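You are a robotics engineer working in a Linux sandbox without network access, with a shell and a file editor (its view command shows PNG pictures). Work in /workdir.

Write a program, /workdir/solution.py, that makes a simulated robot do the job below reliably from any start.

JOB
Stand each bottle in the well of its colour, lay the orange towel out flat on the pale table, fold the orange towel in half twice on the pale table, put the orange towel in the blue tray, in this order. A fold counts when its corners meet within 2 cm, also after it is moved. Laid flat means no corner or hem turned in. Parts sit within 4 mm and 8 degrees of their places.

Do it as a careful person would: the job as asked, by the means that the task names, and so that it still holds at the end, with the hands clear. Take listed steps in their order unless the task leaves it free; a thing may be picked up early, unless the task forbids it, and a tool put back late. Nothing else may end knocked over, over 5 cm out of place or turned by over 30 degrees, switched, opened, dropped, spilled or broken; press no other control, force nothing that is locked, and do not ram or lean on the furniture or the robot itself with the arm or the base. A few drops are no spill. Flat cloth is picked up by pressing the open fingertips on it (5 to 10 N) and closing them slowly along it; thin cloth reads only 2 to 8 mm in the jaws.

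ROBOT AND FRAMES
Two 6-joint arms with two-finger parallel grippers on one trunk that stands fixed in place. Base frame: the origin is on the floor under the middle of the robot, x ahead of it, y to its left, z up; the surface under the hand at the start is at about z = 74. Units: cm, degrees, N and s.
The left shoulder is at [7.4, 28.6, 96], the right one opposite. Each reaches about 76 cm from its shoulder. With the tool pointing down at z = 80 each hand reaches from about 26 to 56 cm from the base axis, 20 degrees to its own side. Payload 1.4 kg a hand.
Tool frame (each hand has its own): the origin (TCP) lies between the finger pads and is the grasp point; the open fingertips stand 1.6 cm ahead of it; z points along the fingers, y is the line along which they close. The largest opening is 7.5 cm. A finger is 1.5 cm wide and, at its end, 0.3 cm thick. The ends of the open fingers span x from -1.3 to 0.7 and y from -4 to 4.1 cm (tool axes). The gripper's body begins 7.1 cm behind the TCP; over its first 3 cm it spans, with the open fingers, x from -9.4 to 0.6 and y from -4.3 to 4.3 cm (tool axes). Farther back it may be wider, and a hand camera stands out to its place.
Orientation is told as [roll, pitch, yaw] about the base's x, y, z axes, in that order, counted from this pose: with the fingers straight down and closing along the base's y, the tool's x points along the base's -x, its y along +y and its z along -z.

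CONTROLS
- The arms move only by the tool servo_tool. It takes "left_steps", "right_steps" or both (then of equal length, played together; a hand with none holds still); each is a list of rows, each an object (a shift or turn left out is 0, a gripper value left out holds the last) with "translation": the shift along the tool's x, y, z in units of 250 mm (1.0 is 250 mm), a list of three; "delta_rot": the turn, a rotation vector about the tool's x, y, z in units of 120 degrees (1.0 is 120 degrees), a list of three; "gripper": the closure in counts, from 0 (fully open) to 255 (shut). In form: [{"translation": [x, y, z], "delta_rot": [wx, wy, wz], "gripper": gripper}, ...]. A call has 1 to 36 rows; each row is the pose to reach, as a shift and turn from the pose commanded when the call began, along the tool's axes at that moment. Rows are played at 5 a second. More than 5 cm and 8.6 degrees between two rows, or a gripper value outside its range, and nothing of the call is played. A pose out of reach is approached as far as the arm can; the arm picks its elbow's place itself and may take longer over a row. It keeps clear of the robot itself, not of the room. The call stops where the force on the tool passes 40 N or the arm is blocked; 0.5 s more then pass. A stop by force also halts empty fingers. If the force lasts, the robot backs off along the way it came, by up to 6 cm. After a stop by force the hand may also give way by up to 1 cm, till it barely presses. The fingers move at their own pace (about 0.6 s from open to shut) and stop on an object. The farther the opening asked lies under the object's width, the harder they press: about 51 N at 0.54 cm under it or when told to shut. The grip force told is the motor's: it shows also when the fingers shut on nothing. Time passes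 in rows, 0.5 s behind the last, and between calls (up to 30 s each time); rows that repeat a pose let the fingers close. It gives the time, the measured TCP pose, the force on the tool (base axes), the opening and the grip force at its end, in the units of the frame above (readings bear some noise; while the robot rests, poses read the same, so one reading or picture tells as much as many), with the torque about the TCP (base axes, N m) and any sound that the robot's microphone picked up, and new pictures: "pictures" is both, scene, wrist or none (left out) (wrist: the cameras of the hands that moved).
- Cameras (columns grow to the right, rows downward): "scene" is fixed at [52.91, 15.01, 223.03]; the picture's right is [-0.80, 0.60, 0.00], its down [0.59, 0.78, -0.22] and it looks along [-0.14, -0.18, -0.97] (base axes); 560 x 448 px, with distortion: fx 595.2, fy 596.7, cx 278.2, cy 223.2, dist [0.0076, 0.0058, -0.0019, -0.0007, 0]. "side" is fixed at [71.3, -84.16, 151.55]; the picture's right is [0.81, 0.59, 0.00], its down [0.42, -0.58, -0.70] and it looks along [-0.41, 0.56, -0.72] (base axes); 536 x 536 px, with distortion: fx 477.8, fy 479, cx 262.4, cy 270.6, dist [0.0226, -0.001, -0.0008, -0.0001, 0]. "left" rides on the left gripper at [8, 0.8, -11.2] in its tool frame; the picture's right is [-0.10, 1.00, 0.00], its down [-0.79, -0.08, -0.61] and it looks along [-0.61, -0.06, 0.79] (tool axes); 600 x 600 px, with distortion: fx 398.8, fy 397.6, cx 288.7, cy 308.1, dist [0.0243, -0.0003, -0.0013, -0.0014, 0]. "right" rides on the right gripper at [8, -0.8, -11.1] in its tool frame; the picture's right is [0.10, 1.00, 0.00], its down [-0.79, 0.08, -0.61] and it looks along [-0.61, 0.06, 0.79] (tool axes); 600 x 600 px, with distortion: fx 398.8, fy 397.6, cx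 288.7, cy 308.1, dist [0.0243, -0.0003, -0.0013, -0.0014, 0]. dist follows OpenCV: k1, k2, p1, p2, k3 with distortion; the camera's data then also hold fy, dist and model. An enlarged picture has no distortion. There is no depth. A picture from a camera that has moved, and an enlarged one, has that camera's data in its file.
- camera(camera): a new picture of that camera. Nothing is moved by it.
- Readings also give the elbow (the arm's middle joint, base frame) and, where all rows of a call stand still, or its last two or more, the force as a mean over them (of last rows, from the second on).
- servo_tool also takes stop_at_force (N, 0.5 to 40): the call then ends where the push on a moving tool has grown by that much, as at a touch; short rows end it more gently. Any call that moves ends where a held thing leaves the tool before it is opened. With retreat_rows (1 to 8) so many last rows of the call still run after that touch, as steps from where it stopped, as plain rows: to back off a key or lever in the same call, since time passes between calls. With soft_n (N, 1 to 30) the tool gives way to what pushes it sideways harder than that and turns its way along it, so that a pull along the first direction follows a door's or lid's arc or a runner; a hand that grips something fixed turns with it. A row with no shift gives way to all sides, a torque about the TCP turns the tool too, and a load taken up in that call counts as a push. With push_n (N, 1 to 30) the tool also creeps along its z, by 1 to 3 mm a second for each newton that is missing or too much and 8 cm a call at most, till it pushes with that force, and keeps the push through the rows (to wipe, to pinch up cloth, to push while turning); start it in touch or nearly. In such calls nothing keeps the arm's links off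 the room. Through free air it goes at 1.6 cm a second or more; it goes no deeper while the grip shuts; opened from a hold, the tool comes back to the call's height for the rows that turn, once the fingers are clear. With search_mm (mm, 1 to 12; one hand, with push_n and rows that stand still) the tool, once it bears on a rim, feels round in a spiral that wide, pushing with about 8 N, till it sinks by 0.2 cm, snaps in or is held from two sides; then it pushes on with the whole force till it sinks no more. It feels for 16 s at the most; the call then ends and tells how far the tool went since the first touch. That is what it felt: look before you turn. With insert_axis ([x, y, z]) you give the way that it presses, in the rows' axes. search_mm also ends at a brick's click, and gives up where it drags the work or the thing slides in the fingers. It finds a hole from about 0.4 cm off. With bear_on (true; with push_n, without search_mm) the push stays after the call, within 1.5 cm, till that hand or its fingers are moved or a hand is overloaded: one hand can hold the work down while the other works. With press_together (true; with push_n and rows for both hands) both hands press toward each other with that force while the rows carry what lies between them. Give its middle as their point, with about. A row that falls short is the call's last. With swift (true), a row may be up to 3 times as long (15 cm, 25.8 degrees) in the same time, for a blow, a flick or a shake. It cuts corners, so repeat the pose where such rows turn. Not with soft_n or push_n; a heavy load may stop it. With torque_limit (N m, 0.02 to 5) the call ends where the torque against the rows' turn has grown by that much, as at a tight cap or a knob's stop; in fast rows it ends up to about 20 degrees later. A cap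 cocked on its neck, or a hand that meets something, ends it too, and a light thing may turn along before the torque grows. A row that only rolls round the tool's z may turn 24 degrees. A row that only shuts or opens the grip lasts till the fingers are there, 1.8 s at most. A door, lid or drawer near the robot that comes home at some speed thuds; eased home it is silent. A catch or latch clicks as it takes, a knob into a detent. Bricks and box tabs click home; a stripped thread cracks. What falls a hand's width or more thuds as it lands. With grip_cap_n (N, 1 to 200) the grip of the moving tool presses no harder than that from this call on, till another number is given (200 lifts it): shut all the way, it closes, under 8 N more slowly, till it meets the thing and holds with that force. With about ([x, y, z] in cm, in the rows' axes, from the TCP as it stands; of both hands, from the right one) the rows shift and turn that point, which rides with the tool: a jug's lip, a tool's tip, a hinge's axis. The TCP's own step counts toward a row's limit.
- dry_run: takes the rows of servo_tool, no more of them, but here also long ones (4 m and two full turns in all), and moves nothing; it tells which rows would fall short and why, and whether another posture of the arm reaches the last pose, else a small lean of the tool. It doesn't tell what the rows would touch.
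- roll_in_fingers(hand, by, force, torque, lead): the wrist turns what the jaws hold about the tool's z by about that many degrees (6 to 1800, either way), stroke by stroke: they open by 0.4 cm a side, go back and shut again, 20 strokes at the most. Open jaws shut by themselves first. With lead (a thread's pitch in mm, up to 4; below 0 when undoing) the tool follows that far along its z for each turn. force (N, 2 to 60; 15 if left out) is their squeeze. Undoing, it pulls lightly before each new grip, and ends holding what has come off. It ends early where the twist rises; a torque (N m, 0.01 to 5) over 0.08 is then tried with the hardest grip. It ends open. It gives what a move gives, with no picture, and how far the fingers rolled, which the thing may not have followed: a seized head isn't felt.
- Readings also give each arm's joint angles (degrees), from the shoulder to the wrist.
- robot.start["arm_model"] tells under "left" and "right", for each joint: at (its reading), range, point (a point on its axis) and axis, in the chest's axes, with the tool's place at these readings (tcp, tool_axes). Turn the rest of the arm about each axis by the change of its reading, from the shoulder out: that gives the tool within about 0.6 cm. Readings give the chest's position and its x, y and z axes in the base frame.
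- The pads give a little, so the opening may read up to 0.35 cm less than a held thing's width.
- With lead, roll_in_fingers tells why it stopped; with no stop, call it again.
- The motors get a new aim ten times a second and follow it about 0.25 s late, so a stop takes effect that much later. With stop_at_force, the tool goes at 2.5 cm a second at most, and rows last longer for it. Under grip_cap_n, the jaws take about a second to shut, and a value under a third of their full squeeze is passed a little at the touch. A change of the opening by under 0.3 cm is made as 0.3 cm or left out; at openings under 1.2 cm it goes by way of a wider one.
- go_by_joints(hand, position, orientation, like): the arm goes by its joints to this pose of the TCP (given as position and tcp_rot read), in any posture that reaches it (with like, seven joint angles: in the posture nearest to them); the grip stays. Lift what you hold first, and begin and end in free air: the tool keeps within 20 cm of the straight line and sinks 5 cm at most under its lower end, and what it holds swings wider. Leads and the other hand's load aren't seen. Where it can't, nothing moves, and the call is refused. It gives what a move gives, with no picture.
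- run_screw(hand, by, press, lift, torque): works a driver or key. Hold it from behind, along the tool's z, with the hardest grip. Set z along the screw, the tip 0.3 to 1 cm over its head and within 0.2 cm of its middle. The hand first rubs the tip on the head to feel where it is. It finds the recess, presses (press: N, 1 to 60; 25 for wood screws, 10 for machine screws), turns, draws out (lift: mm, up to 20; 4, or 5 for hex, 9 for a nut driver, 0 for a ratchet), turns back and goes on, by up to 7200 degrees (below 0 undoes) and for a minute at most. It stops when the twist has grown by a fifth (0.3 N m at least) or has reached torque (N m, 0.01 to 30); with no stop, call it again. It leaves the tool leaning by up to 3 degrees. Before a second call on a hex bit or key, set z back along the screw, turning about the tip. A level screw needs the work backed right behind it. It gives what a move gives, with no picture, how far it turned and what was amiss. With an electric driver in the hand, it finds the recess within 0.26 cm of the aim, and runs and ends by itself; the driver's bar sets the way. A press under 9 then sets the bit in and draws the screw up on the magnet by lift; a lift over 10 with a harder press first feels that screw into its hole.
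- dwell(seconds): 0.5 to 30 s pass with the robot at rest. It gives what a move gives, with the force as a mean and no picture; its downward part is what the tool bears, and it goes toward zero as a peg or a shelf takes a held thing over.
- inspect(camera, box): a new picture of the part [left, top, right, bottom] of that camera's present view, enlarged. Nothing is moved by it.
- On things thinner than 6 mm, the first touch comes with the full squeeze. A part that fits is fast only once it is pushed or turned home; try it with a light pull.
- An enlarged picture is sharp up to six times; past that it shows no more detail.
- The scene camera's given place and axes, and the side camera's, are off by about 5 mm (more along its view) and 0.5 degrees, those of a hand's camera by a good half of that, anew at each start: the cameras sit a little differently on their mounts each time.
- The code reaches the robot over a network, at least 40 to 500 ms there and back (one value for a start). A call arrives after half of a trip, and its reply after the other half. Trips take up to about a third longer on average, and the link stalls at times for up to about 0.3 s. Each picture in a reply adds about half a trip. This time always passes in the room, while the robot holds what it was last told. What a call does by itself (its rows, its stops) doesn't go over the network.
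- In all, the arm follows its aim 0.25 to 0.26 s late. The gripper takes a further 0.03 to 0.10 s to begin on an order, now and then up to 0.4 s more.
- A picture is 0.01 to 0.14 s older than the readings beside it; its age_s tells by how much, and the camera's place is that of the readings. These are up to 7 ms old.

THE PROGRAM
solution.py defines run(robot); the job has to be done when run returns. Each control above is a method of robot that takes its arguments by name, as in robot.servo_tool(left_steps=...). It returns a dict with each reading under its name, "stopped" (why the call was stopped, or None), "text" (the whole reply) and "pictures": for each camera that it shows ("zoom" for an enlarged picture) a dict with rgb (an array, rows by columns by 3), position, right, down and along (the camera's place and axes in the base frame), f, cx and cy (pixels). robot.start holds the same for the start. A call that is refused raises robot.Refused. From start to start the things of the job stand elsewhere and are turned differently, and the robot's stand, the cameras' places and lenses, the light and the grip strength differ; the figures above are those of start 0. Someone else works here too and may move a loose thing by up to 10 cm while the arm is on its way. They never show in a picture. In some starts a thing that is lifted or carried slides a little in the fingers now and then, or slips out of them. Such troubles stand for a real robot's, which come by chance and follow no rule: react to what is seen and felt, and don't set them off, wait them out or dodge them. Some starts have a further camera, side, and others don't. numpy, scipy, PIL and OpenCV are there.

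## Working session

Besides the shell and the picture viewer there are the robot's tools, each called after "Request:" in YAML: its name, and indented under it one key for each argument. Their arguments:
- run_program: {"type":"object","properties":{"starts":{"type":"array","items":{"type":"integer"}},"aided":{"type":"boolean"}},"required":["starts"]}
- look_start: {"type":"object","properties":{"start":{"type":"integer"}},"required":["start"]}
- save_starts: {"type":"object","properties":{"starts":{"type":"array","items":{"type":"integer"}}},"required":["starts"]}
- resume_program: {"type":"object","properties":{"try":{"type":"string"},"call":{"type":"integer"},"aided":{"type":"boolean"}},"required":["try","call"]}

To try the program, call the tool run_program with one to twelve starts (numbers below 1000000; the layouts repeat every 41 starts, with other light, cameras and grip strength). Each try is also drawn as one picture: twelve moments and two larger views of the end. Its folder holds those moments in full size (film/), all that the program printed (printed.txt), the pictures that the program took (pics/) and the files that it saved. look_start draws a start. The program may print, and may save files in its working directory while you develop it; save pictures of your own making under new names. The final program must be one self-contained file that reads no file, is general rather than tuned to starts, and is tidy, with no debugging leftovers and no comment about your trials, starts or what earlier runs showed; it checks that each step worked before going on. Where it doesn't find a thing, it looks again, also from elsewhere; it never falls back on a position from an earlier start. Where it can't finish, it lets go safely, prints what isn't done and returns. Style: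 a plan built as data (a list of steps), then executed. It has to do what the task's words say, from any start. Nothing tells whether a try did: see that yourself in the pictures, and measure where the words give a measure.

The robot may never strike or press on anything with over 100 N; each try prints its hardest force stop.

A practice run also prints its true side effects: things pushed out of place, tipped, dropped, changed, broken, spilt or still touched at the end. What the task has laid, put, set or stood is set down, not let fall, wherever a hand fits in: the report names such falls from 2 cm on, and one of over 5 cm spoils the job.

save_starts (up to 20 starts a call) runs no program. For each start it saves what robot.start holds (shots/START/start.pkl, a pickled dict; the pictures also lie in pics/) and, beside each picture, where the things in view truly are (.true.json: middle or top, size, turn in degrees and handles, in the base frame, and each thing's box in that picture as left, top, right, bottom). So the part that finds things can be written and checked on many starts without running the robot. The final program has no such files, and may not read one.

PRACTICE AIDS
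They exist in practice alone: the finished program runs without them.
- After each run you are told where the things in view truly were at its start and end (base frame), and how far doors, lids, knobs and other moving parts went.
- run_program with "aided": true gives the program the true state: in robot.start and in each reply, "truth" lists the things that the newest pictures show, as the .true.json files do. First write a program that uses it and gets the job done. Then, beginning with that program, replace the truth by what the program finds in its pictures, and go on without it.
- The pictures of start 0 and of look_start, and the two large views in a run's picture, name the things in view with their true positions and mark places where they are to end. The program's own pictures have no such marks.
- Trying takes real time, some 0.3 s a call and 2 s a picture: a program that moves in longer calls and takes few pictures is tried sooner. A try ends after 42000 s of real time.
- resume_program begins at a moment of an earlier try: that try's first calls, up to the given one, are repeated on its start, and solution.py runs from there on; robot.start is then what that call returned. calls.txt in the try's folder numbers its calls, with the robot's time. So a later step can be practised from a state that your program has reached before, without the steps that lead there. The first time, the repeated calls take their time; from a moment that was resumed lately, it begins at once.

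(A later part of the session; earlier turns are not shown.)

```bash
cd /workdir; sed -n 444,521p src/p1_base.py; grep -l "TROUBLE out of reach" runs/0[78]*_start*/log.txt runs/09*_start*/log.txt | while read f; do echo $f $(grep -c "TROUBLE out of reach" $f); done
```

```text
                now[hand] = rows[hand][-1]
        return rows

    def steps(self, hand, poses, openings=None):
        origin = self.arms[hand].told
        steps = [{"translation": (local(origin, pose.p) / 25).tolist(),
                  "delta_rot": (turn_vector(origin.R.T @ pose.R) / 120).tolist()} for pose in poses]
        for step, opening in zip(steps, [] if openings is None else openings):
            step["gripper"] = int(round(255 * np.clip(1 - opening / FULL_OPENING, 0, 1)))
        return steps

    def move(self, ways, speed=23.0, opening=None, rest=0, loaded=False, **options):
        """Lead hands through their waypoints together; gives the reason if that was cut short.

        opening is one width for all rows, or a list of widths for the first rows.
        loaded tells that the hands press or pull, and so may rest away from their aim.
        """
        rows = self.commands(ways, speed)
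        count = max(len(next(iter(rows.values()))), np.size(opening)) + rest
        rows = {hand: poses + poses[-1:] * (count - len(poses)) for hand, poses in rows.items()}
        if opening is not None:
            opening = np.pad(np.atleast_1d(opening), (0, count), "edge")
        for first in range(0, count, 36):
            part = slice(first, first + 36)
            widths = None if opening is None else opening[part]
            steps = {hand + "_steps": self.steps(hand, rows[hand][part], widths) for hand in rows}
            reply = self.call("servo_tool", **steps, **options)
            stopped = OUT_OF_REACH if OUT_OF_REACH in reply["text"] else reply["stopped"]
            for hand in rows:
                arm, goal = self.arms[hand], rows[hand][part][-1]
                if norm(arm.read.p - goal.p) > 1.5 and not (stopped or loaded or options):
                    self.call("dwell", seconds=0.8)
                dbg_move(self, hand, goal, reply, options)  #dbg
                missed = (norm(arm.read.p - goal.p) > 0.45
                          or norm(turn_vector(goal.R.T @ arm.read.R)) > 1.5)
                unturned = norm(turn_vector(goal.R.T @ arm.told.R)) < 1
                if stopped or "push_n" in options or missed and not loaded:
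                    arm.told = Pose(arm.read.p, goal.R if options and unturned else arm.read.R)
                else:
                    arm.told = goal
            if stopped:
                return stopped
        return None

    def travel(self, ways, **options):
        """A move that has to run to its end."""
        stopped = self.move(ways, **options)
        if stopped:
            raise Trouble(stopped)

    def go(self, hand, *poses, **options):
        self.travel({hand: poses}, **options)

    def settle(self, hand, goal, tolerance):
        """Make up for what friction and sag leave between a hand and its goal, short of a touch."""
        arm = self.arms[hand]
        for _ in range(4):
            miss, twist = goal.p - arm.pose.p, turn_vector(goal.R @ arm.pose.R.T)
            there = norm(miss * [1, 1, 0.5]) < tolerance and norm(twist) < 12 * tolerance
            if there or miss[2] < -0.25 and arm.force[2] > 5:
                break
            self.go(hand, Pose(arm.aim.p + 0.8 * miss, turn_by(0.6 * twist) @ arm.aim.R))

    def set_jaws(self, hands, opening, **options):
        return self.move({hand: [self.arms[hand].aim] for hand in hands}, opening=opening,
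                         **options)

    def bend_elbow(self, hand):
        """Bring back an elbow that has snapped through, and the hand with it, up and inward."""
        arm = self.arms[hand]
        goal = arm.command(shifted(arm.pose, 9 * UP + 7 * unit((shoulder(hand) - arm.read.p) * [1, 1, 0])))
        angles = Rotation.from_matrix(goal.R @ FINGERS_DOWN).as_euler("xyz", degrees=True)
        with contextlib.suppress(Trouble):
            self.call("go_by_joints", hand=hand, position=goal.p.tolist(), orientation=angles.tolist(),
                      like=[*arm.joints[:3], 60, *arm.joints[4:]])
        arm.told = arm.read


runs/071_start9/log.txt 1
runs/072_start2/log.txt 2
runs/077_start6/log.txt 1
runs/079_start11/log.txt 2
runs/079_start3/log.txt 14
runs/079_start6/log.txt 2
runs/081_start17/log.txt 2
runs/081_start20/log.txt 71
runs/081_start21/log.txt 1
runs/081_start22/log.txt 1
runs/089_start87/log.txt 1
runs/090_start59/log.txt 10
```

```bash
cd /workdir; cat src/p7_cloth.py
```

```text
# ---------------------------------------------------------------- handling cloth

EMPTY_JAWS = 0.03
SPLAY = 36.0
FIRST_LIFT = 3.5 * UP
TILTS = np.hstack([combinations(*[range(-105, 106, 15)] * 3), combinations(*[range(-10, 11, 5)] * 3)]).T
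TILTS = TILTS[norm(TILTS) <= 106]
PLATE_BERTH = OWN_BODY[0]._replace(rounding=1.5)

# One finger pins the cloth at the anchor. The other starts outside it, lower by the tilt, and
# sweeps along the bearing inward.
Pinch = namedtuple("Pinch", "anchor inward opening tilt")


def best_pair(poses, costs):
    """The least cost for one or both hands, and the pose or row of poses that each takes for it."""
    if len(poses) == 1:
        (hand, total), = costs.items()
        return total.min(), {hand: chosen(poses[hand], total.argmin())}
    few = {hand: np.argsort(costs[hand])[:90] for hand in HANDS}
    (left, radii), (right, _) = (arm_balls(hand, chosen(poses[hand], few[hand]), HAND_ROOM)
                                 for hand in HANDS)
    gap = norm(left[:, None, ..., :7, None, :] - right[..., None, :7, :]) - radii[:7, None] - radii[:7]
    total = (costs["left"][few["left"], None] + costs["right"][few["right"]]
             + tightness(gap.reshape(*gap.shape[:2], -1).min(-1)))
    picks = np.unravel_index(total.argmin(), total.shape)
    return total.min(), {hand: chosen(poses[hand], few[hand][k]) for hand, k in zip(HANDS, picks)}


def to_inner_finger(pinch, R):
    return R[..., 1] * np.sign(R[..., 1] @ heading(pinch.inward))[..., None]


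def closed_to(pinch, pose, width):
    """The pose at which jaws that have closed to this width keep to the anchor and to the table."""
    return shifted(pose, (pinch.opening - width) / 2 * to_inner_finger(pinch, pose.R) * [1, 1, -1])


def plan_pinches(rig, pinches, obstacles, freedom, then=None, yaws=(90, -90), leans=range(-30, 43, 6),
                 play=20):
    """The cost and the hands' poses for their pinches.

    freedom tells how far the jaws may turn. then gives each hand a motion that is to follow, and
    play how far they may turn during that.
    """
    off, flip, lean = combinations(freedom * np.arange(-2, 3) / 1.5, yaws, leans)
    poses, costs, obstacles = {}, {}, obstacles + [PLATE_BERTH]
    for hand, pinch in pinches.items():
        R = (attitude(pinch.inward + flip + off, 0, -np.sign(flip) * pinch.tilt)
             @ turn_by(np.outer(lean, [0, -1, 0])))
        tips = pinch.anchor - pinch.opening / 2 * to_inner_finger(pinch, R)
        # A leaning finger stands on one corner of its end.
        tips += 0.5 * R[..., 0] * np.clip(3 * R[:, 2:, 0], -1, 1)
        poses[hand] = low = tip_pose(tips, R)
        other = rig.arms[opposite(hand)].aim if len(pinches) == 1 else None
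        costs[hand] = (off / freedom) ** 2 + (lean / 25) ** 2 + sum(
            awkwardness(rig, hand, pose, obstacles, opening, other) / 2.5 for pose, opening in (
                (aloft(low), pinch.opening), (shifted(low, 7 * UP), pinch.opening),
                (low, pinch.opening), (closed_to(pinch, low, 1.0), 1.0)))
        if then:
            later = awkwardness(rig, hand, joined(then[hand], low), obstacles)
            change = np.hypot(np.subtract.outer(off + flip, off + flip), np.subtract.outer(lean, lean))
            costs[hand] += np.minimum((later + (change / play) ** 2).min(1), 30)
    return best_pair(poses, costs)


def hover(rig, poses, obstacles, opening):
    """Bring open hands a little over their poses, from above."""
    approach(rig, {hand: aloft(pose) for hand, pose in poses.items()}, obstacles, opening=opening)
    rig.travel({hand: [shifted(pose, z * UP) for z in (7, 5)] for hand, pose in poses.items()})


def gather(rig, hand, pinch, pose):
    """Press open fingertips on the cloth, and close them along it."""
    widths = np.r_[[pinch.opening] * 4, np.arange(pinch.opening, 1.2, -0.5), 0]
    # Rows in which a hand stands still would each wait for the fingers.
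    way = {hand: [shifted(closed_to(pinch, pose, width), 0.12 * (1 - k % 2) * pose.R[:, 0])
                  for k, width in enumerate(widths)]}
    pressing = {"push_n": 6, "insert_axis": (-UP @ pose.R).tolist()}
    stopped = rig.move(way, opening=widths, **pressing)
    if stopped and rig.arms[hand].opening > pinch.opening - 1:
        stopped = rig.move(way, opening=widths, loaded=True)
    if stopped:
        rig.set_jaws([hand], 0.0, **pressing)


def pinch_cloth(rig, pinches, poses, obstacles, thickness=EMPTY_JAWS):
    """Pinch up cloth of at least this thickness; gives where each hand's inner finger came down on it."""
    rig.travel({hand: [shifted(pose, z * UP) for z in (2.8, 1.6, 0.9, 0.4, 0)] for hand, pose in poses.items()},
               loaded=True)
    pinned = {hand: pinches[hand].anchor + rig.arms[hand].pose.p - pose.p for hand, pose in poses.items()}
    for hand, pose in poses.items():
        gather(rig, hand, pinches[hand], pose)
    dbg("dragged", [rig.arms[h].tip - pinned[h] for h in poses], [rig.arms[h].opening for h in poses])  #dbg
    if min(rig.arms[hand].opening for hand in poses) < thickness:
        let_go(rig, {hand: -heading(pinches[hand].inward) for hand in poses}, obstacles)
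        raise Trouble("a pinch missed the cloth, or a layer of it")
    rig.travel({hand: [Pose(rig.arms[hand].pose.p + FIRST_LIFT, pose.R)] for hand, pose in poses.items()},
               speed=8)
    check_hold(rig, poses)
    return pinned


def holding(rig):
    return [hand for hand, arm in rig.arms.items() if EMPTY_JAWS < arm.opening < 3]


def check_hold(rig, hands):
    for hand in hands:
        if hand not in holding(rig):
            raise Trouble(f"the {hand} hand holds no cloth")


def pursue(rig, ways, **options):
    """Lead hands through their waypoints, going on where a pose between two of them falls short."""
    hand = next(iter(ways))
    for _ in range(4):
        path = stacked([rig.arms[hand].aim] + ways[hand]).p
        stopped = rig.move(ways, **options)
        if stopped != OUT_OF_REACH:
            break
        away = norm(path - rig.arms[hand].pose.p)
        passed = np.argmin(away[:-1] + away[1:] - norm(np.diff(path, axis=0)))
        ways = {name: way[passed:] for name, way in ways.items()}
    return stopped


def carry(rig, stations, obstacles, pitching=0.5, **options):
    """Lead held cloth through stations.

    A station is ({hand: the fingertip's place with the tool's axes}, how far these may turn).
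    pitching is what a turn about the line between the hands costs, as against other turns.
    """
    poses = {hand: arm.aim for hand, arm in rig.arms.items()}
    ways, obstacles = {hand: [] for hand in stations[0][0]}, obstacles + [PLATE_BERTH]
    for tips, freedom in stations:
        between = unit(tips["left"].p - tips["right"].p) if len(tips) > 1 else np.zeros(3)
        tilts = TILTS @ turn("z", -bearing(between))
        turned = (norm(tilts) ** 2 + (pitching - 1) * (tilts @ between) ** 2) / freedom ** 2
        choices, costs = {}, {}
        for hand, tip in tips.items():
            choices[hand] = tip_pose(tip.p, turn_by(tilts) @ tip.R)
            motion = norm(inverse(hand, choices[hand]) - inverse(hand, poses[hand]))
            other = None if len(tips) > 1 else poses[opposite(hand)]
            costs[hand] = (turned + (motion / 120) ** 2
                           + awkwardness(rig, hand, choices[hand], obstacles, other=other))
        cost, best = best_pair(choices, costs)
        dbg("  carry", [(h[0], tips[h].p, turn_vector(best[h].R @ tips[h].R.T).round()) for h in tips], cost)  #dbg
        if np.isinf(cost):
            raise Trouble("the cloth cannot be carried there")
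        poses.update(best)
        for hand in tips:
            ways[hand].append(best[hand])
    stopped = pursue(rig, ways, loaded=len(ways) > 1, **options)
    arrived = all(norm(rig.arms[hand].pose.p - way[-1].p) < 2.5 for hand, way in ways.items())
    if stopped and not arrived and (stopped == OUT_OF_REACH or "stop_at_force" not in options):
        raise Trouble(stopped)
    check_hold(rig, ways)


def station(yaws, line, ahead, height, span, splay, freedom, lean=0.0):
    """Hands over a line on the table; splay turns their jaws toward the corners' diagonals.

    ahead, height, splay and lean are for both hands alike, or pairs for the left and the right one.
    """
    rows = np.transpose(np.broadcast_arrays(ahead, [span / 2, -span / 2], height, splay, lean))
    return {hand: Pose(placed(line, row[:3]),
                       line.R @ turn("y", -row[4]) @ attitude(yaws[hand] + HANDS[hand] * row[3]))
            for hand, row in zip(HANDS, rows) if hand in yaws}, freedom


def paired(hand, own, other):
    """A hand's own value and the other hand's, as a pair for the left and the right one."""
    return (own, other) if hand == "left" else (other, own)


def yaw_to_cloth(pinch, pose):
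    return 90 * np.sign(wrapped(yaw_of(pose.R) - pinch.inward))


def let_go(rig, outward, obstacles, dabs=()):
    """Open the jaws with the inner fingers at rest, and leave each the way that its hem points.

    On their way these fingers dab the hem down, at the given distances.
    """
    aims, widths = {hand: rig.arms[hand].aim for hand in outward}, np.arange(1.5, 5.6)

    def leg(hand, width, along, rise):
        aim = aims[hand]
        drift = aim.R[:, 1] * np.sign(aim.R[:, 1] @ outward[hand])
        pose = shifted(aim, drift * (width - 0.5) / 2 + along * outward[hand] + rise * UP)
        lowest = placed(pose, FINGERTIP)[2] - abs(drift[2]) * width / 2
        return shifted(pose, max(TABLE_Z + 0.9 - lowest, 0) * UP)

    def room_along(hand, way):
        return min(clearance(hand, stacked(way), obstacles + [PLATE_BERTH], widths[-1]).min(), 0.3)

    rig.move({hand: [leg(hand, w, 0, 0) for w in widths] for hand in aims}, opening=widths, loaded=True)
    # A hem that is to be dabbed at its very end is first left free to spring open.
    path = [(0, 2.2), (dabs[0] - 1, 1)] if dabs and dabs[0] > 1 else []
    path += [(at + 0.2 * k, rise) for at in dabs for k, rise in enumerate((0.2, -1.1, -1.1, 0.3))]
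    path += [(dabs[-1] + 1, 2), (dabs[-1] + 1.2, 4)] if dabs else [(0.6, 0.3), (1, 2), (1.5, 4)]
    rig.move({hand: max(([leg(hand, widths[-1], share * along, rise) for along, rise in path]
                         for share in (1, 0.5, 0)), key=partial(room_along, hand)) for hand in aims},
             speed=8, loaded=True)
    raise_hands(rig, obstacles, outward)
```

```bash
cd /workdir; for r in 083 084 085 086 087 088 089 090; do grep -h "^END_PINCH" $(ls -d runs/${r}_start* 2>/dev/null | head -1)/solution.py 2>/dev/null | sed "s/^/$r /"; done; for r in 085 086 087 088 089; do python3 dev/u1.py $r 2>/dev/null | paste - - | sed -E 's/ +/ /g' | cut -c1-200; done | head -60
```

```text
084 END_PINCH = (5.6, 7.4, 15)
085 END_PINCH = (5.6, 7.4, 15)
089 END_PINCH = (5.6, 7.4, 15)
090 END_PINCH = (5.6, 7.4, 15)
085/41 [] 365 [48.1 -8.7] lean 0.12 0.08 drag -0.07 -0.25 jaw [0.86, 1.15] 	 L[ 0.0 -0.5][ 0.0 0.0] 0.5 R[-0.9 0.5][ 0.0 0.0] 1.0 -> L[ 0.7 -0.6][ 0.7 -0.6] 0.9 R[-0.3 1.0][-0.3 1.0] 1.0 
085/55 [] 449 [ 49.0 -13.8] lean 0.21 0.1 drag 0.44 0.46 jaw [0.86, 1.13] 	 L[-0.1 -0.7][ 0.0 0.0] 0.7 R[ 0.3 0.2][ 0.3 0.2] 0.4 -> L[ 1.4 -0.5][ 1.4 -0.5] 1.5 R[ 0.6 0.8][ 0.6 0.8] 1.1 
085/58 [] 324 [47.6 -8.0] lean 0.11 0.11 drag -0.15 -0.04 jaw [0.88, 1.12] 	 L[ 0.8 -1.1][ 0.0 0.0] 1.4 R[-0.8 0.7][ 0.0 0.0] 1.1 -> L[ 1.1 -1.0][ 1.1 -1.0] 1.5 R[ 0.7 1.1][ 0.7 1.1] 1.3 
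085/61 [] 450 [ 48.7 -15.4] lean 0.21 0.11 drag 0.61 0.2 jaw [1.2, 1.67] 	 L[-0.1 0.3][-0.1 0.3] 0.3 R[-0.1 -0.7][ 0.0 0.0] 0.7 -> L[ 1.4 1.0][ 1.4 1.0] 1.7 R[-0.6 -0.5][ 0.0 0.0] 0.8 
085/64 [] 292 [ 52.9 -19.2] lean 0.51 0.19 drag 1.88 0.29 jaw [1.35, 1.35] 	 L[ 0.6 -0.2][ 1.7 -0.1] 1.7 R[ 0.4 -0.2][ 1.2 -0.3] 1.2 -> L[ 0.7 -0.1][ 2.0 -0.4] 2.0 R[ 0.3 0.0][ 1.0 0.1] 1.0 
085/65 [] 266 [ 51.1 -17.9] lean 0.51 0.09 drag 1.83 -0.07 jaw [1.22, 1.38] 	 L[ 0.4 -0.1][ 0.4 -0.1] 0.4 R[-0.1 -0.2][ 0.0 0.0] 0.2 -> L[ 0.0 1.2][ 0.0 1.2] 1.2 R[ 0.0 0.0][ 0.0 0.0] 0.0 
085/66 [] 323 [49.1 -7.7] lean 0.11 0.09 drag 0.15 0.09 jaw [1.35, 1.39] 	 L[ 0.1 0.0][ 0.1 0.0] 0.1 R[-0.3 0.2][ 0.8 -0.2] 1.2 -> L[-0.2 0.4][-0.2 0.4] 0.4 R[-0.4 -0.2][ 0.0 0.0] 0.4 
085/67 [] 351 [ 48.1 -15.7] lean 0.28 0.12 drag 0.93 -0.18 jaw [1.51, 1.15] 	 L[-0.8 0.7][ 0.0 0.0] 1.1 R[-0.5 0.9][-0.5 0.9] 1.0 -> L[-2.5 0.7][ 0.0 0.0] 2.6 R[ 0.7 1.4][ 0.7 1.4] 1.5 
085/68 [] 397 [49.1 -7.6] lean 0.18 0.03 drag 0.51 -0.26 jaw [1.33, 1.22] 	 L[ 0.0 -0.2][ 0.0 0.0] 0.2 R[ 0.4 -0.0][ 0.4 -0.0] 0.4 -> L[ 0.6 -0.3][ 1.3 -0.3] 1.3 R[ 1.7 0.3][ 1.7 0.3] 1.7 
085/69 [] 433 [48.9 -8.8] lean 0.09 0. drag 0.15 -0.5 jaw [1.3, 1.33] 	 L[ 0.1 -0.3][ 0.0 0.0] 0.3 R[-0.2 -0.1][ 0.0 0.0] 0.2 -> L[ 0.5 -0.6][ 0.0 0.0] 0.8 R[ 0.9 0.9][ 0.9 0.9] 1.3 
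085/70 [] 310 [48.0 -9.8] lean 0.1 -0. drag 0.23 -0.2 jaw [1.44, 1.48] 	 L[-0.0 -0.3][ 0.0 0.0] 0.3 R[-0.3 0.3][-0.0 0.3] 0.4 -> L[ 0.1 -0.2][ 0.0 0.0] 0.2 R[-0.3 -0.0][ 0.0 0.0] 0.3 
089/83 [] 290 [ 47.6 -12.3] lean 0.21 0. drag 0.6 -0.72 jaw [1.3, 0.96] 	 L[-0.7 0.1][ 0.0 0.0] 0.7 R[-0.5 0.2][ 0.0 0.0] 0.5 -> L[-0.8 0.1][ 0.0 0.0] 0.8 R[-0.5 0.3][ 0.0 0.0] 0.6 
089/84 [] 285 [ 49.6 -13.5] lean 0.29 0. drag 1.04 -0.7 jaw [1.62, 1.33] 	 L[-0.8 0.3][ 0.0 0.0] 0.9 R[-1.3 -0.1][ 0.0 0.0] 1.3 -> L[ 0.7 1.1][ 1.4 1.0] 1.8 R[-1.3 -0.3][ 0.0 0.0] 1.3 
089/86 [] 290 [ 48.2 -11.7] lean 0.19 0. drag 0.57 -0.68 jaw [1.48, 1.29] 	 L[-0.6 -0.2][ 0.0 0.0] 0.6 R[-0.7 0.3][ 0.0 0.0] 0.8 -> L[-0.3 1.5][-0.3 1.5] 1.5 R[-0.7 -0.2][ 0.0 0.0] 0.7 
089/87 [] 389 [ 48.8 -16.8] lean 0.28 0.12 drag 0.89 0.09 jaw [1.25, 1.43] 	 L[ 0.5 -0.6][ 0.0 0.0] 0.8 R[-0.1 0.4][-0.1 0.4] 0.4 -> L[ 0.8 -0.5][ 0.8 -0.5] 0.9 R[-0.0 0.2][-0.0 0.2] 0.2 
089/88 [] 291 [50.9 -7.9] lean 0.2 0. drag 0.88 -0.26 jaw [0.88, 1.47] 	 L[-0.2 0.1][ 0.0 0.0] 0.2 R[ 0.2 -0.4][ 0.0 0.0] 0.4 -> L[ 0.5 1.2][ 0.5 1.2] 1.3 R[ 0.3 -0.6][ 0.0 0.0] 0.7 
089/89 [] 310 [ 48.4 -10.6] lean 0.2 0.12 drag 0.38 -0.23 jaw [0.97, 0.94] 	 L[-0.1 1.0][-0.1 1.0] 1.0 R[ 0.4 -1.4][ 0.0 0.0] 1.5 -> L[ 0.6 1.0][ 0.6 1.0] 1.2 R[ 1.2 -0.8][ 0.7 -0.0] 1.4 
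089/91 [] 243 [ 49.6 -16.1] lean 0.29 0.12 drag 1.19 0.22 jaw [0.98, 1.23] 	 L[-0.8 0.5][ 0.0 0.0] 0.9 R[-0.0 -0.9][ 0.0 0.0] 0.9 -> L[-0.4 0.7][-0.4 0.7] 0.8 R[ 0.8 -0.9][ 0.0 0.0] 1.2 
089/92 [] 274 [48.5 -9.5] lean 0.11 0.03 drag 0.06 -0.32 jaw [1.36, 1.47] 	 L[-0.5 0.3][ 1.0 0.5] 1.5 R[-0.5 -0.1][ 0.0 0.0] 0.5 -> L[ 0.3 1.4][ 1.0 1.7] 2.0 R[-0.5 -0.5][ 0.0 0.0] 0.7 
089/93 [] 220 [ 48.7 -13.7] lean 0.12 0.08 drag 0.26 0.96 jaw [0.97, 1.01] 	 L[-0.0 0.5][-0.0 0.5] 0.5 R[ 0.1 -1.2][ 0.0 0.0] 1.2 -> L[ 0.6 1.5][ 1.2 0.8] 1.6 R[ 0.8 -1.3][ 0.0 0.0] 1.5 
089/94 [] 558 [ 49.3 -13.2] lean 0.19 0.01 drag 0.56 -0.23 jaw [1.29, 1.38] 	 L[ 0.0 -0.1][ 0.0 0.0] 0.1 R[ 1.1 -0.4][ 1.1 -0.4] 1.2 -> L[ 1.4 0.5][ 1.4 0.5] 1.5 R[ 1.0 -0.7][ 1.0 -0.7] 1.2 
```

```bash
cd /workdir; grep -n "def corner_reach" -A12 src/p6_towel_see.py; grep -n "self.time\|\"time\"" src/p1_base.py; grep -h "MEASURED 1" runs/090_start101/log.txt runs/090_start102/log.txt; grep -n "def dbg_cap" -A8 src/dbg.py; grep -n "class Rig" -A45 src/p1_base.py
```

```text
140:def corner_reach(points, pose, radius=1.0):
141-    """How far points reach outward along both axes of a frame, at its far and its near corners."""
142-    seen = local(pose, points)[:, :2] * np.array([[1, 1], [1, -1], [-1, 1], [-1, -1]])[:, None]
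143-    return np.array([q[norm(q - q[q.sum(1).argmax()]) < radius].max(0) for q in seen])
[187 330s] MEASURED 1 [-0.71  0.84] [-0.2  -1.56] 1.58
[265 553s] MEASURED 1 [-0.18  0.15] [ 0.27 -1.33] 1.35
68:def dbg_cap(more=0):
69-    if _S['t'] > CAP + more: raise Capped
70-_run, _calibrate = run, calibrate
71-def calibrate(rig, room): _calibrate(rig, room); save_cal(rig)
72-def run(robot):
73-    _take_truth(robot.start)
74-    try: _run(robot)
75-    except Capped: print('capped')
76-def dbg_lowest(view, mask, ray):
374:class Rig:
375-    """The robot's controls in terms of true poses and calibrated views."""
376-
377-    def __init__(self, robot):
378-        self.robot = robot
379-        self.arms = {hand: Arm(hand, robot.start) for hand in HANDS}
380-        self.scene = View.of(robot.start["pictures"]["scene"])
381-        self.balance = {camera: np.ones(3) for camera in ("scene", *HANDS)}
382-        # How often in a row the robot has declined a pose that the arm model allows.
383-        self.declined = 0
384-
385-    def call(self, control, **arguments):
386-        try:
387-            reply = getattr(self.robot, control)(**arguments)
388-        except self.robot.Refused as refusal:
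389-            raise Trouble(f"{control} was refused: {refusal}") from None
390-        for arm in self.arms.values():
391-            if arm.hand + "_position" in reply:
392-                arm.take(reply)
393-        return reply
394-
395-    def look(self, points):
396-        """An enlarged scene picture that takes in these points."""
397-        px = self.scene.pixel(points)
398-        size = np.array(self.scene.rgb.shape[1::-1])
399-        span = size * np.clip((np.ptp(px, axis=0) / size).max(), 1 / 6, 1)
400-        corner = np.clip((px.min(0) + px.max(0) - span) / 2, 0, size - span)
401-        if span[0] > 0.9 * size[0]:
402-            picture = self.call("camera", camera="scene")["pictures"]["scene"]
403-        else:
404-            box = [int(v) for v in (*corner, *(corner + span))]
405-            picture = self.call("inspect", camera="scene", box=box)["pictures"]["zoom"]
406-        view = View.of(picture)
407-        view.pose, view.balance = self.scene.pose, self.balance["scene"]
408-        dbg_view(self, view, "scene")  #dbg
409-        return view
410-
411-    def look_around(self, centre, radius):
412-        return self.look(centre + circle(radius))
413-
414-    def hand_view(self, hand):
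415-        view = View.of(self.call("camera", camera=hand)["pictures"][hand])
416-        arm = self.arms[hand]
417-        view.pose, view.balance = arm.camera_pose(arm.read, arm.errors), self.balance[hand]
418-        dbg_view(self, view, hand)  #dbg
419-        return view
```

```bash
cd /workdir; python3 dev/f1.py 090 2>&1 | cut -c1-200 | head -50; cat dev/u1.py
```

```text
090 fold 1 start jawL jawR | Lx Ly Rx Ry gap | true Lx Ly Rx Ry
[[101.00   0.59   0.50  -0.71   0.84  -0.20  -1.56   1.58  -0.77   0.83   0.16  -1.39]
 [102.00   0.44   0.40  -0.18   0.15   0.27  -1.33   1.35  -0.50   0.03  -0.66   1.07]
 [103.00   0.42   0.38  -0.02  -0.21   0.18  -0.98   0.99  -0.60  -0.20   0.10  -1.10]
 [104.00   0.41   0.43  -0.26  -0.27   0.26  -0.32   0.41  -0.39  -0.31   0.20  -0.11]
 [104.00   0.68   0.62   0.34  -1.21  -0.27   0.22   1.25   0.32  -0.69  -0.39   0.31]
 [ 82.00   0.62   0.59  -0.30  -0.44  -0.53  -0.33   0.62  -0.40  -0.70  -0.60  -0.00]
 [ 90.00   0.29   0.43  -0.16  -0.15   0.30  -0.79   0.85  -0.50   0.03   0.46  -0.87]
 [ 90.00   0.41   0.41  -0.60  -0.46  -0.09  -0.52   0.76  -0.83  -0.45  -0.37  -0.52]
 [ 95.00   0.27   0.59   0.05  -0.75   0.02  -0.86   0.86  -0.02  -0.60   0.13  -0.80]
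 [ 96.00   0.34   0.42  -0.36  -0.61  -0.09  -0.41   0.71  -0.50  -0.50  -0.10  -0.60]
 [ 96.00   0.42   0.68  -0.03  -0.89   1.48  -0.29   1.51   0.28  -0.71   1.20   0.14]
 [ 96.00   0.42   0.38  -0.51  -0.04  -0.13  -0.76   0.77  -0.72  -0.47  -0.08  -0.60]
 [ 97.00   0.39   0.45  -0.14  -0.54   0.13  -0.42   0.56  -0.20  -0.90   0.10  -0.20]
 [ 98.00   0.41   0.59   0.16  -0.49   0.04   0.01   0.51   0.31  -0.39  -0.40   0.21]
 [ 99.00   0.46   0.43   1.52  -2.31   0.31  -0.67   2.76  -0.94   2.92   0.02  -0.80]
 [ 99.00   0.41   0.41  -0.14   0.28   0.02  -1.24   1.24  -0.43  -0.26   0.01  -1.20]]
mean [ 0.44  0.48 -0.08 -0.44  0.11 -0.64  1.05 -0.37 -0.15 -0.01 -0.41] 
sd   [ 0.11  0.10  0.49  0.67  0.42  0.47  0.56  0.39  0.89  0.43  0.63]
090 fold 2 start jawL jawR | Lx Ly Rx Ry gap | true Lx Ly Rx Ry
[[101.00   0.68   0.65   0.25  -0.43   0.03  -0.35   1.59  -0.45   0.92   0.07  -1.40]
 [102.00   0.72   0.46  -0.99   0.37   0.05  -1.27   1.35  -0.10   0.20  -0.61   1.09]
 [103.00   0.86   0.48   0.93  -0.80   0.99  -0.11   1.23  -0.10   0.20   0.20  -0.90]
 [104.00   0.68   0.84   2.67  -0.69   0.40   0.53   2.97  -0.19  -0.12   0.09  -0.11]
 [104.00   0.49   0.46   0.90  -0.59  -0.07  -0.32   1.25   0.64  -0.55  -0.36   0.53]
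 [ 82.00   0.70   0.62  -0.73  -0.76  -1.66  -0.06   1.66   0.11  -0.60  -0.50   0.11]
 [ 90.00   0.71   0.78  -0.91  -0.88  -1.33   0.15   1.88  -0.40   0.02   0.33  -0.79]
 [ 90.00   0.49   0.78  -0.42  -0.39  -0.65  -0.48   0.81  -0.41  -0.29  -0.50  -0.01]
 [ 95.00   0.49   0.66  -0.04  -1.09   0.88  -0.40   1.09   0.09  -0.40   0.02  -0.60]
 [ 96.00   0.87   0.80  -0.67  -0.18   0.33  -2.20   2.22  -0.28  -0.42  -0.12  -0.39]
 [ 96.00   0.99   0.49  -1.11  -0.31   2.19  -0.17   2.20   0.39  -0.71   0.59   0.51]
 [ 96.00   0.72   0.72  -0.50  -0.30  -0.90  -1.59   1.83  -0.30  -0.30  -0.21  -0.50]
 [ 97.00   0.78   0.45   0.15  -0.84   0.03  -0.02   0.85   0.32  -0.79  -0.10   0.00]
 [ 98.00   0.48   0.70   0.29  -1.09  -0.60   0.10   1.13   0.10  -0.20  -0.40   0.21]
 [ 99.00   0.79   0.65   0.98  -0.89   0.18  -0.01   1.62   0.01   0.10  -0.04  -1.00]]
mean [ 0.70  0.64  0.05 -0.59 -0.01 -0.41  1.58 -0.04 -0.20 -0.10 -0.22] 
sd   [ 0.15  0.13  0.98  0.38  0.93  0.70  0.56  0.31  0.43  0.33  0.65]
#!/usr/bin/env python3
# u1.py RUNNO...: one line per put attempt
import sys,os,glob,re,pickle,numpy as np
np.set_printoptions(precision=1,suppress=True,linewidth=220,floatmode='fixed',sign=' ')
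def truths(d):
    out=[]
    with open(d+'/views.pkl','rb') as f:
        while True:
            try: v=pickle.load(f)
            except EOFError: break
            t=v['truth'].get('orange towel')
            if t and v['name']=='scene': out.append((v['n'],t))
    return out
def state(t,order=None):
    c,q=np.array(t['own_corners']),np.array(t['corners']);D=np.linalg.norm((c[:,None]-c)[...,:2],axis=-1)
    if np.sort(D[0])[1]>7 or np.sort(D[0])[2]<18: return 'mess',order
    ends=[np.argsort(D[0])[:2],np.argsort(D[0])[2:]];mid=q.mean(0)[:2];y=(c[ends[0]].mean(0)-c[ends[1]].mean(0))[:2];y/=np.linalg.norm(y);x=np.array([y[1],-y[0]])
    if (c.mean(0)[:2]-mid)@x<0: ends=ends[::-1];x,y=-x,-y
    if order is None: order=[e[np.argsort(c[e,2])] for e in ends]
    Q=np.c_[(q[:,:2]-mid)@x,(q[:,:2]-mid)@y];out=''
    k=[np.argmax(Q@[a,b]) for a,b in((1,1),(-1,1),(1,-1),(-1,-1))]
    y=(q[k[1]]-q[k[3]])[:2];y/=np.linalg.norm(y);x=np.array([y[1],-y[0]])
    for name,e,s,kk,ks in zip('LR',order,(1,-1),(k[0],k[2]),(k[1],k[3])):
        P=np.vstack([c[e],q[kk]]);R=np.c_[(P-P[0])[:,:2]@x,s*(P-P[0])[:,:2]@y];g=np.linalg.norm(R[:,None]-R,axis=-1).max()
        out+='%s%s%s %.1f '%(name,R[1],R[2],g)
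    return out,order
for d in sorted(sum((glob.glob(f'/workdir/runs/{r}*') for r in sys.argv[1:]),[])):
    L=open(d+'/log.txt').read().split('\n');T=truths(d)
    num=lambda l:int(l[1:l.index(' ')])
    var=[re.search(r"'aside': ([\d.]+)",l).group(1) for l in L if 'VARIANT' in l and 'aside' in l]
    steps=[i for i,l in enumerate(L) if 'STEP' in l]+[len(L)-1]
    for a,b in zip(steps,steps[1:]):
        if 'put the towel in' not in L[a]: continue
        seg=L[a:b];n0=num(L[a]);n1=max(num(l) for l in seg if l.startswith('['))
        lean=[re.findall(r'array\(\[ *([-\d.]+)',l) for l in seg if 'take corners' in l]
        dr=[l for l in seg if 'dragged' in l]
        if not dr: continue
        jaws=dr[0][dr[0].rindex('['):];drag=re.findall(r'array\(\[ *([-\d.]+)',dr[0])
        t0=[t for n,t in T if n<=n0][-1];t1=[t for n,t in T if n<=n1][-1]
        s0,o=state(t0);s1,_=state(t1,o)
        print(os.path.basename(d)[0:3]+'/'+d.split('start')[1],var,n0,np.array(t0['centre'])[:2],'lean',*lean[0],'drag',*drag,'jaw',jaws,'MISS' if any('TROUBLE' in l for l in seg) else '')
        print('       ',s0,'->',s1)
```

```bash
cd /workdir; python3 - <<'EOF'
import sys
sys.path.insert(0,'/workdir/dev')
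from ed import *
sub('p8_towel','''            if np.isfinite(cost):
                hover(rig, poses, room.obstacles(), pinch.opening)
''','''            if np.isfinite(cost):
                if opposite(hand) not in holding(rig):
                    make_way(rig, opposite(hand), room.obstacles())
                hover(rig, poses, room.obstacles(), pinch.opening)
''')
sub('p8_towel','(0.65, 0.5), 0.2, 0.5, (0, 0))','(0.65, 0.7), 0.0, 0.5, (0, 0))')
sub('p8_towel','''END_PINCH = (5.6, 7.4, 15)
''','''END_PINCH = (5.6, 7.4, 15)
# How far the pinches at the ends may push the lowest layer's left and right corner inward.
END_PUSH = np.array([[0, 1.2], [0, 0.8]])
''')
sub('p8_towel','''    """Whether the last fold measured well, and no layer has slid out since.
''','''    """Whether the last fold measured well, with a margin for carrying, and no layer has slid out since.
''')
sub('p8_towel','''    return room.gap < limit and bared.max() < limit + 0.4
''','''    return (room.gap < limit and bared.max() < limit + 0.4
            and norm(room.stack[1] - room.stack[0] + END_PUSH).max() < limit)
''')
sub('p1_base','''        self.robot = robot
        self.arms''','''        self.robot, self.time = robot, robot.start["time"]
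        self.arms''')
sub('p1_base','''            raise Trouble(f"{control} was refused: {refusal}") from None
''','''            raise Trouble(f"{control} was refused: {refusal}") from None
        self.time = reply.get("time", self.time)
''')
sub('p9_job','''# builds on, and after are steps that go before it but that it can do without.
Step = namedtuple("Step", "name act done recover attempts needs after", defaults=[None, ()])''','''# builds on, and after are steps that go before it but that it can do without. No attempt begins
# later than until (seconds).
Step = namedtuple("Step", "name act done recover attempts needs after until", defaults=[None, (), np.inf])''')
sub('p9_job','''                found, [bottles, roomy])''','''                found, [bottles, roomy], until=2700)''')
sub('p9_job','''        if room.tries[step.name] >= step.attempts or step.needs and not carry_out(rig, room, step.needs):
            return False''','''        spent = room.tries[step.name] >= step.attempts or rig.time > step.until
        if spent or step.needs and not carry_out(rig, room, step.needs):
            return False''')
EOF
grep -n "_S\['t'\]" src/dbg.py | head; python3 -c "
import pickle,glob
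d=pickle.load(open(glob.glob('/workdir/shots/*/start.pkl')[0],'rb'));print(d['time'],type(d['time']))"
```

```text
8:def dbg(*a): print('[%d %.0fs]' % (_S['n'], _S['t']), *map(_f, a), file=_LOG)
27:    _S['t'] = reply.get('time', _S['t']); _S['last'] = reply
69:    if _S['t'] > CAP + more: raise Capped
0.0 <class 'float'>
```

```bash
cd /workdir; python3 dev/build.py all >/dev/null; cat > /tmp/q.py <<'EOF'
import sys,glob,pickle,numpy as np
sys.path.insert(0,'/workdir/dev')
from v import *
import sol
sol.dbg=lambda *a:None
np.set_printoptions(precision=1,suppress=True)
for d in sorted(glob.glob('/workdir/runs/089_start*')+glob.glob('/workdir/runs/090_start*')):
    run=d.split('/')[-1]
    L=[l for l in open(d+'/log.txt') if 'holder score' in l]
    ns=sorted({int(l[1:l.index(' ')]) for l in L})[:6]
    V={v.n:v for v in views(run) if v.name=='scene' and v.n in ns}
    out=[]
    for n,v in V.items():
        try: h=sol.find_holder(v)
        except Exception: continue
        t=v.truth.get('small project board')
        if not t: continue
        b=sol.find_board(v,h); T=sol.frame(sol.at_height(np.array(t['centre']),74),t['yaw'])
        if not out: out.append(str(sol.local(h.pose,T.p)[:2]))
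        out.append('%d:%.1f(%.2f)'%(n,np.linalg.norm(b.p-T.p),v.shows(sol.placed(T,sol.rectangle(26,19))).mean()))
    print(run[-6:],*out)
EOF
python3 /tmp/q.py
```

```text
tart59 [-5.8  2.2] 29:20.7(0.75) 61:21.5(0.75)
tart83 [2.8 4.5] 24:0.4(1.00) 181:0.4(1.00)
tart84 [4.5 8.2] 24:2.1(1.00) 64:2.1(1.00) 168:2.1(0.75)
tart85 [-8.4  7.3] 24:1.6(0.75) 134:15.3(0.50) 323:13.0(0.50) 625:13.0(0.50)
tart86 [0.4 4.9] 24:0.4(1.00) 181:0.3(0.75)
tart87 [ 5.5 10. ] 24:5.6(1.00) 80:1.0(1.00) 191:5.6(0.75)
tart88 [8.5 3.7] 24:1.7(1.00) 156:1.9(0.75)
tart89 [-13.2   2.5] 24:1.2(1.00) 164:1.4(0.75)
tart91 [-0.2  4.7] 24:1.1(1.00) 133:1.1(1.00)
tart92 [-0.4  4.7] 24:1.6(1.00) 163:1.6(1.00)
tart93 [-0.6  4.1] 23:1.9(1.00) 112:1.7(0.75)
tart94 [0.  4.6] 24:0.2(1.00) 198:0.4(0.75)
art101 [-1.3  4.1] 24:1.1(0.75) 108:1.9(1.00)
art102 [8.6 7.1] 24:2.4(1.00) 151:1.8(0.75)
art103 [-6.4  5.9] 24:0.9(1.00) 31:1.2(1.00) 38:1.2(1.00) 61:1.2(1.00) 132:1.3(1.00) 150:1.2(1.00)
art104 [-12.5   4.1] 24:1.2(1.00) 135:11.5(0.50) 231:12.5(0.50) 445:14.3(0.50)
tart59 [-5.8  2.3] 24:0.5(1.00) 33:0.5(1.00) 69:0.5(1.00) 84:0.5(1.00)
tart82 [0.7 6.4] 24:1.8(1.00) 34:1.8(1.00) 89:1.6(1.00) 155:1.7(1.00) 185:1.6(1.00)
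tart90 [6.8 8.6] 24:1.5(1.00) 134:1.5(1.00)
tart95 [-0.2  4.6] 24:0.3(1.00) 354:0.1(1.00) 380:0.2(1.00)
tart96 [1.1 5.2] 24:1.3(1.00) 111:1.1(0.75)
tart97 [-12.3   0.7] 24:0.5(1.00) 127:0.5(0.50) 170:12.1(0.50) 183:0.6(0.50) 203:0.4(1.00) 237:13.4(0.50)
tart98 [0.3 4.5] 24:0.6(1.00) 62:0.5(1.00) 95:0.6(0.75) 116:0.7(1.00) 238:0.5(0.75)
tart99 [-1.1  4.3] 24:1.3(1.00) 136:1.3(1.00) 152:1.3(1.00) 212:1.3(1.00) 228:1.3(1.00) 244:1.3(1.00)
```

```bash
cd /workdir; cat > /tmp/q.py <<'EOF'
import sys,glob,pickle,numpy as np,cv2
sys.path.insert(0,'/workdir/dev')
from v import *
import sol
sol.dbg=lambda *a:None
ims=[]
for run,ns in (('089_start87',(24,80)),('090_start104',(135,))):
    for v in views(run):
        if v.name=='scene' and v.n in ns:
            h=sol.find_holder(v);b=sol.find_board(v,h);im=v.rgb.copy()
            for p in v.pixel(sol.placed(b,sol.rectangle(26,19)+0.9*sol.UP)): cv2.circle(im,tuple(int(x) for x in p),4,(255,0,255),-1)
            ims.append(im)
montage(ims,3,'/workdir/viz/a.jpg',[1,2,3],560)
EOF
python3 /tmp/q.py
```

```text
(no output)
```

View /workdir/viz/a.jpg

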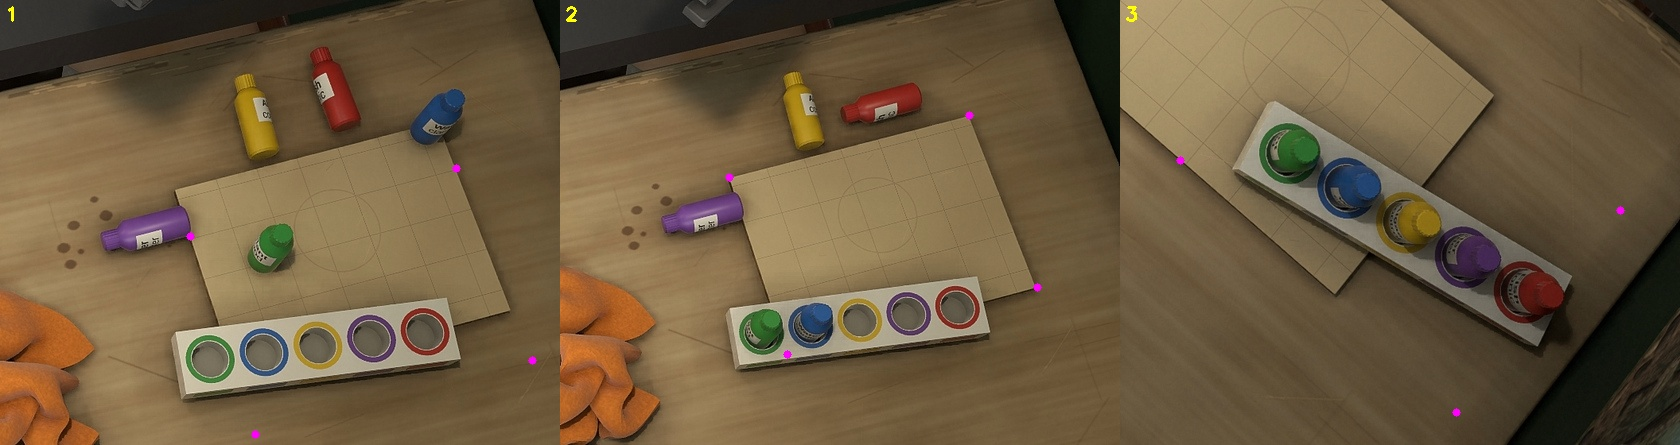

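```bash
cd /workdir; cat > dev/bd1.py <<'EOF'
import sys,glob,pickle,numpy as np,cv2
sys.path.insert(0,'/workdir/dev')
from v import *
import sol
sol.dbg=lambda *a:None
out=[];seen=set()
for d in sorted(glob.glob('/workdir/runs/0[89]*_start*')+glob.glob('/workdir/runs/079_start*'))[::-1]:
    run=d.split('/')[-1]; st=run.split('start')[1]
    if st in seen: continue
    try: L=[l for l in open(d+'/log.txt') if 'holder score' in l]
    except OSError: continue
    ns=sorted({int(l[1:l.index(' ')]) for l in L})[:3]
    if not ns: continue
    seen.add(st)
    for v in views(run):
        if v.name=='scene' and v.n in ns and 'small project board' in v.truth:
            try: h=sol.find_holder(v)
            except Exception: continue
            t=v.truth['small project board']; hs=[x for k,x in v.truth.items() if 'holder' in k or 'rack' in k or 'stand' in k]
            off=h.pose.p-np.array(hs[0]['centre']) if hs else np.zeros(3)
            T=sol.frame(sol.at_height(np.array(t['centre'])+off,74),t['yaw'])
            out.append((run,v.n,v.rgb,v.K,tuple(v.pose),v.balance,tuple(h.pose),tuple(T)))
print(len(out),len(seen),list(v.truth)[:30]); pickle.dump(out,open('/tmp/boards.pkl','wb'))
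EOF
time python3 dev/bd1.py
```

```text
57 23 ['white bottle holder', 'green treatment bottle', 'blue treatment bottle', 'yellow treatment bottle', 'purple treatment bottle', 'red treatment bottle', 'orange towel', 'pale table', 'towel tray', 'small project board', 'blue tray']
real	0m26.733s
user	0m27.407s
sys	0m0.900s
```

```bash
cd /workdir; ls shots | wc -l; cat > dev/bd2.py <<'EOF'
import sys,glob,pickle,numpy as np,cv2
sys.path.insert(0,'/workdir/dev')
import sol
from sol import *
sol.dbg=lambda *a:None
np.set_printoptions(precision=3,suppress=True)
D=[]
for run,n,rgb,K,pose,bal,hp,T in pickle.load(open('/tmp/boards.pkl','rb')):
    v=View(rgb,K,Pose(*pose));v.balance=bal;D.append((run,n,v,Holder(Pose(*hp),{}),Pose(*T)))
if __name__=='__main__':
  last=None
  for run,n,v,h,T in D:
    if run==last: continue
    last=run
    F=np.dstack([np.log(v.rgb.mean(2)+8),tint(v)]).astype(np.float32);w=wooden(v)
    ds=[]
    for a,b in zip(rectangle(26,19),np.roll(rectangle(26,19),1,0)):
        P=np.linspace(a,b,40)[3:-3];nrm=unit((a+b)/2)
        i,o=(v.pixel(placed(T,P+s*nrm+0.9*UP)) for s in (-1.0,1.3))
        ok=(sample(w,i)>0.9)&(sample(w,o)>0.9)
        if ok.sum()>8: ds.append(np.median((sample(F,i)-sample(F,o))[ok],0))
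    print(run[-5:],*ds)
EOF
python3 dev/bd2.py
```

```text
70
art99 [ 0.286 -0.063 -0.024] [-0.026 -0.039 -0.036] [ 0.299 -0.045 -0.012] [ 0.412 -0.061 -0.028]
art98 [ 0.265 -0.035 -0.027] [ 0.013 -0.028 -0.024] [ 0.195 -0.055 -0.033] [ 0.309 -0.051 -0.022]
art97 [ 0.278 -0.055 -0.035] [ 0.278 -0.046 -0.023] [ 0.356 -0.055 -0.021] [ 0.285 -0.067 -0.036]
art96 [ 0.257 -0.053 -0.034] [ 0.07  -0.041 -0.039] [ 0.238 -0.041 -0.035] [ 0.217 -0.045 -0.048]
art95 [ 0.262 -0.054 -0.065] [ 0.153 -0.043 -0.053] [ 0.361 -0.043 -0.047] [ 0.416 -0.066 -0.085]
art90 [ 0.216 -0.039 -0.003] [ 0.277 -0.038 -0.033] [ 0.288 -0.034 -0.004]
art82 [ 0.106 -0.018  0.011] [ 0.012 -0.02  -0.006] [ 0.318 -0.044 -0.018] [ 0.276 -0.057 -0.016]
art59 [ 0.482 -0.058 -0.031] [ 0.23  -0.051 -0.028] [ 0.33  -0.044 -0.039] [ 0.529 -0.052 -0.041]
rt104 [ 0.203 -0.042 -0.012] [ 0.179 -0.034 -0.012] [ 0.305 -0.023 -0.021] [ 0.213 -0.033 -0.021]
rt103 [ 0.317 -0.067 -0.038] [ 0.1   -0.039 -0.04 ] [ 0.367 -0.035 -0.043] [ 0.444 -0.064 -0.06 ]
rt102 [ 0.35  -0.052 -0.006] [ 0.219 -0.037 -0.024] [ 0.257 -0.046 -0.025] [ 0.325 -0.054 -0.035]
rt101 [ 0.186 -0.046 -0.025] [ 0.188 -0.044 -0.034] [ 0.222 -0.035 -0.025] [ 0.177 -0.058 -0.039]
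art94 [ 0.219 -0.048 -0.017] [ 0.008 -0.025 -0.02 ] [ 0.294 -0.03  -0.008] [ 0.213 -0.048 -0.038]
art93 [ 0.201 -0.029 -0.032] [ 0.112 -0.042 -0.017] [ 0.202 -0.052 -0.019] [ 0.21  -0.06  -0.047]
art92 [ 0.249 -0.053 -0.042] [ 0.067 -0.025 -0.026] [ 0.25  -0.048 -0.024] [ 0.293 -0.059 -0.036]
art91 [ 0.188 -0.051 -0.037] [ 0.038 -0.021 -0.007] [ 0.25  -0.04  -0.015] [ 0.256 -0.039 -0.029]
art89 [ 0.271 -0.054 -0.019] [ 0.228 -0.032 -0.028] [ 0.256 -0.03  -0.034] [ 0.186 -0.035 -0.028]
art88 [ 0.194 -0.044 -0.021] [ 0.116 -0.029 -0.026] [ 0.247 -0.038 -0.032] [ 0.193 -0.042 -0.022]
art87 [ 0.249 -0.061 -0.02 ] [ 0.286 -0.037 -0.034] [ 0.402 -0.066 -0.059]
art86 [ 0.198 -0.036 -0.046] [ 0.161 -0.027 -0.046] [ 0.227 -0.056 -0.058] [ 0.333 -0.056 -0.054]
art85 [ 0.167 -0.047 -0.056] [ 0.339 -0.024 -0.019] [ 0.224 -0.066 -0.082]
art84 [ 0.174 -0.044 -0.009] [ 0.07  -0.034 -0.028] [ 0.296 -0.029 -0.027] [ 0.319 -0.049 -0.012]
art83 [ 0.207 -0.05  -0.006] [ 0.159 -0.032 -0.02 ] [ 0.121 -0.032 -0.025] [ 0.199 -0.039 -0.023]
```

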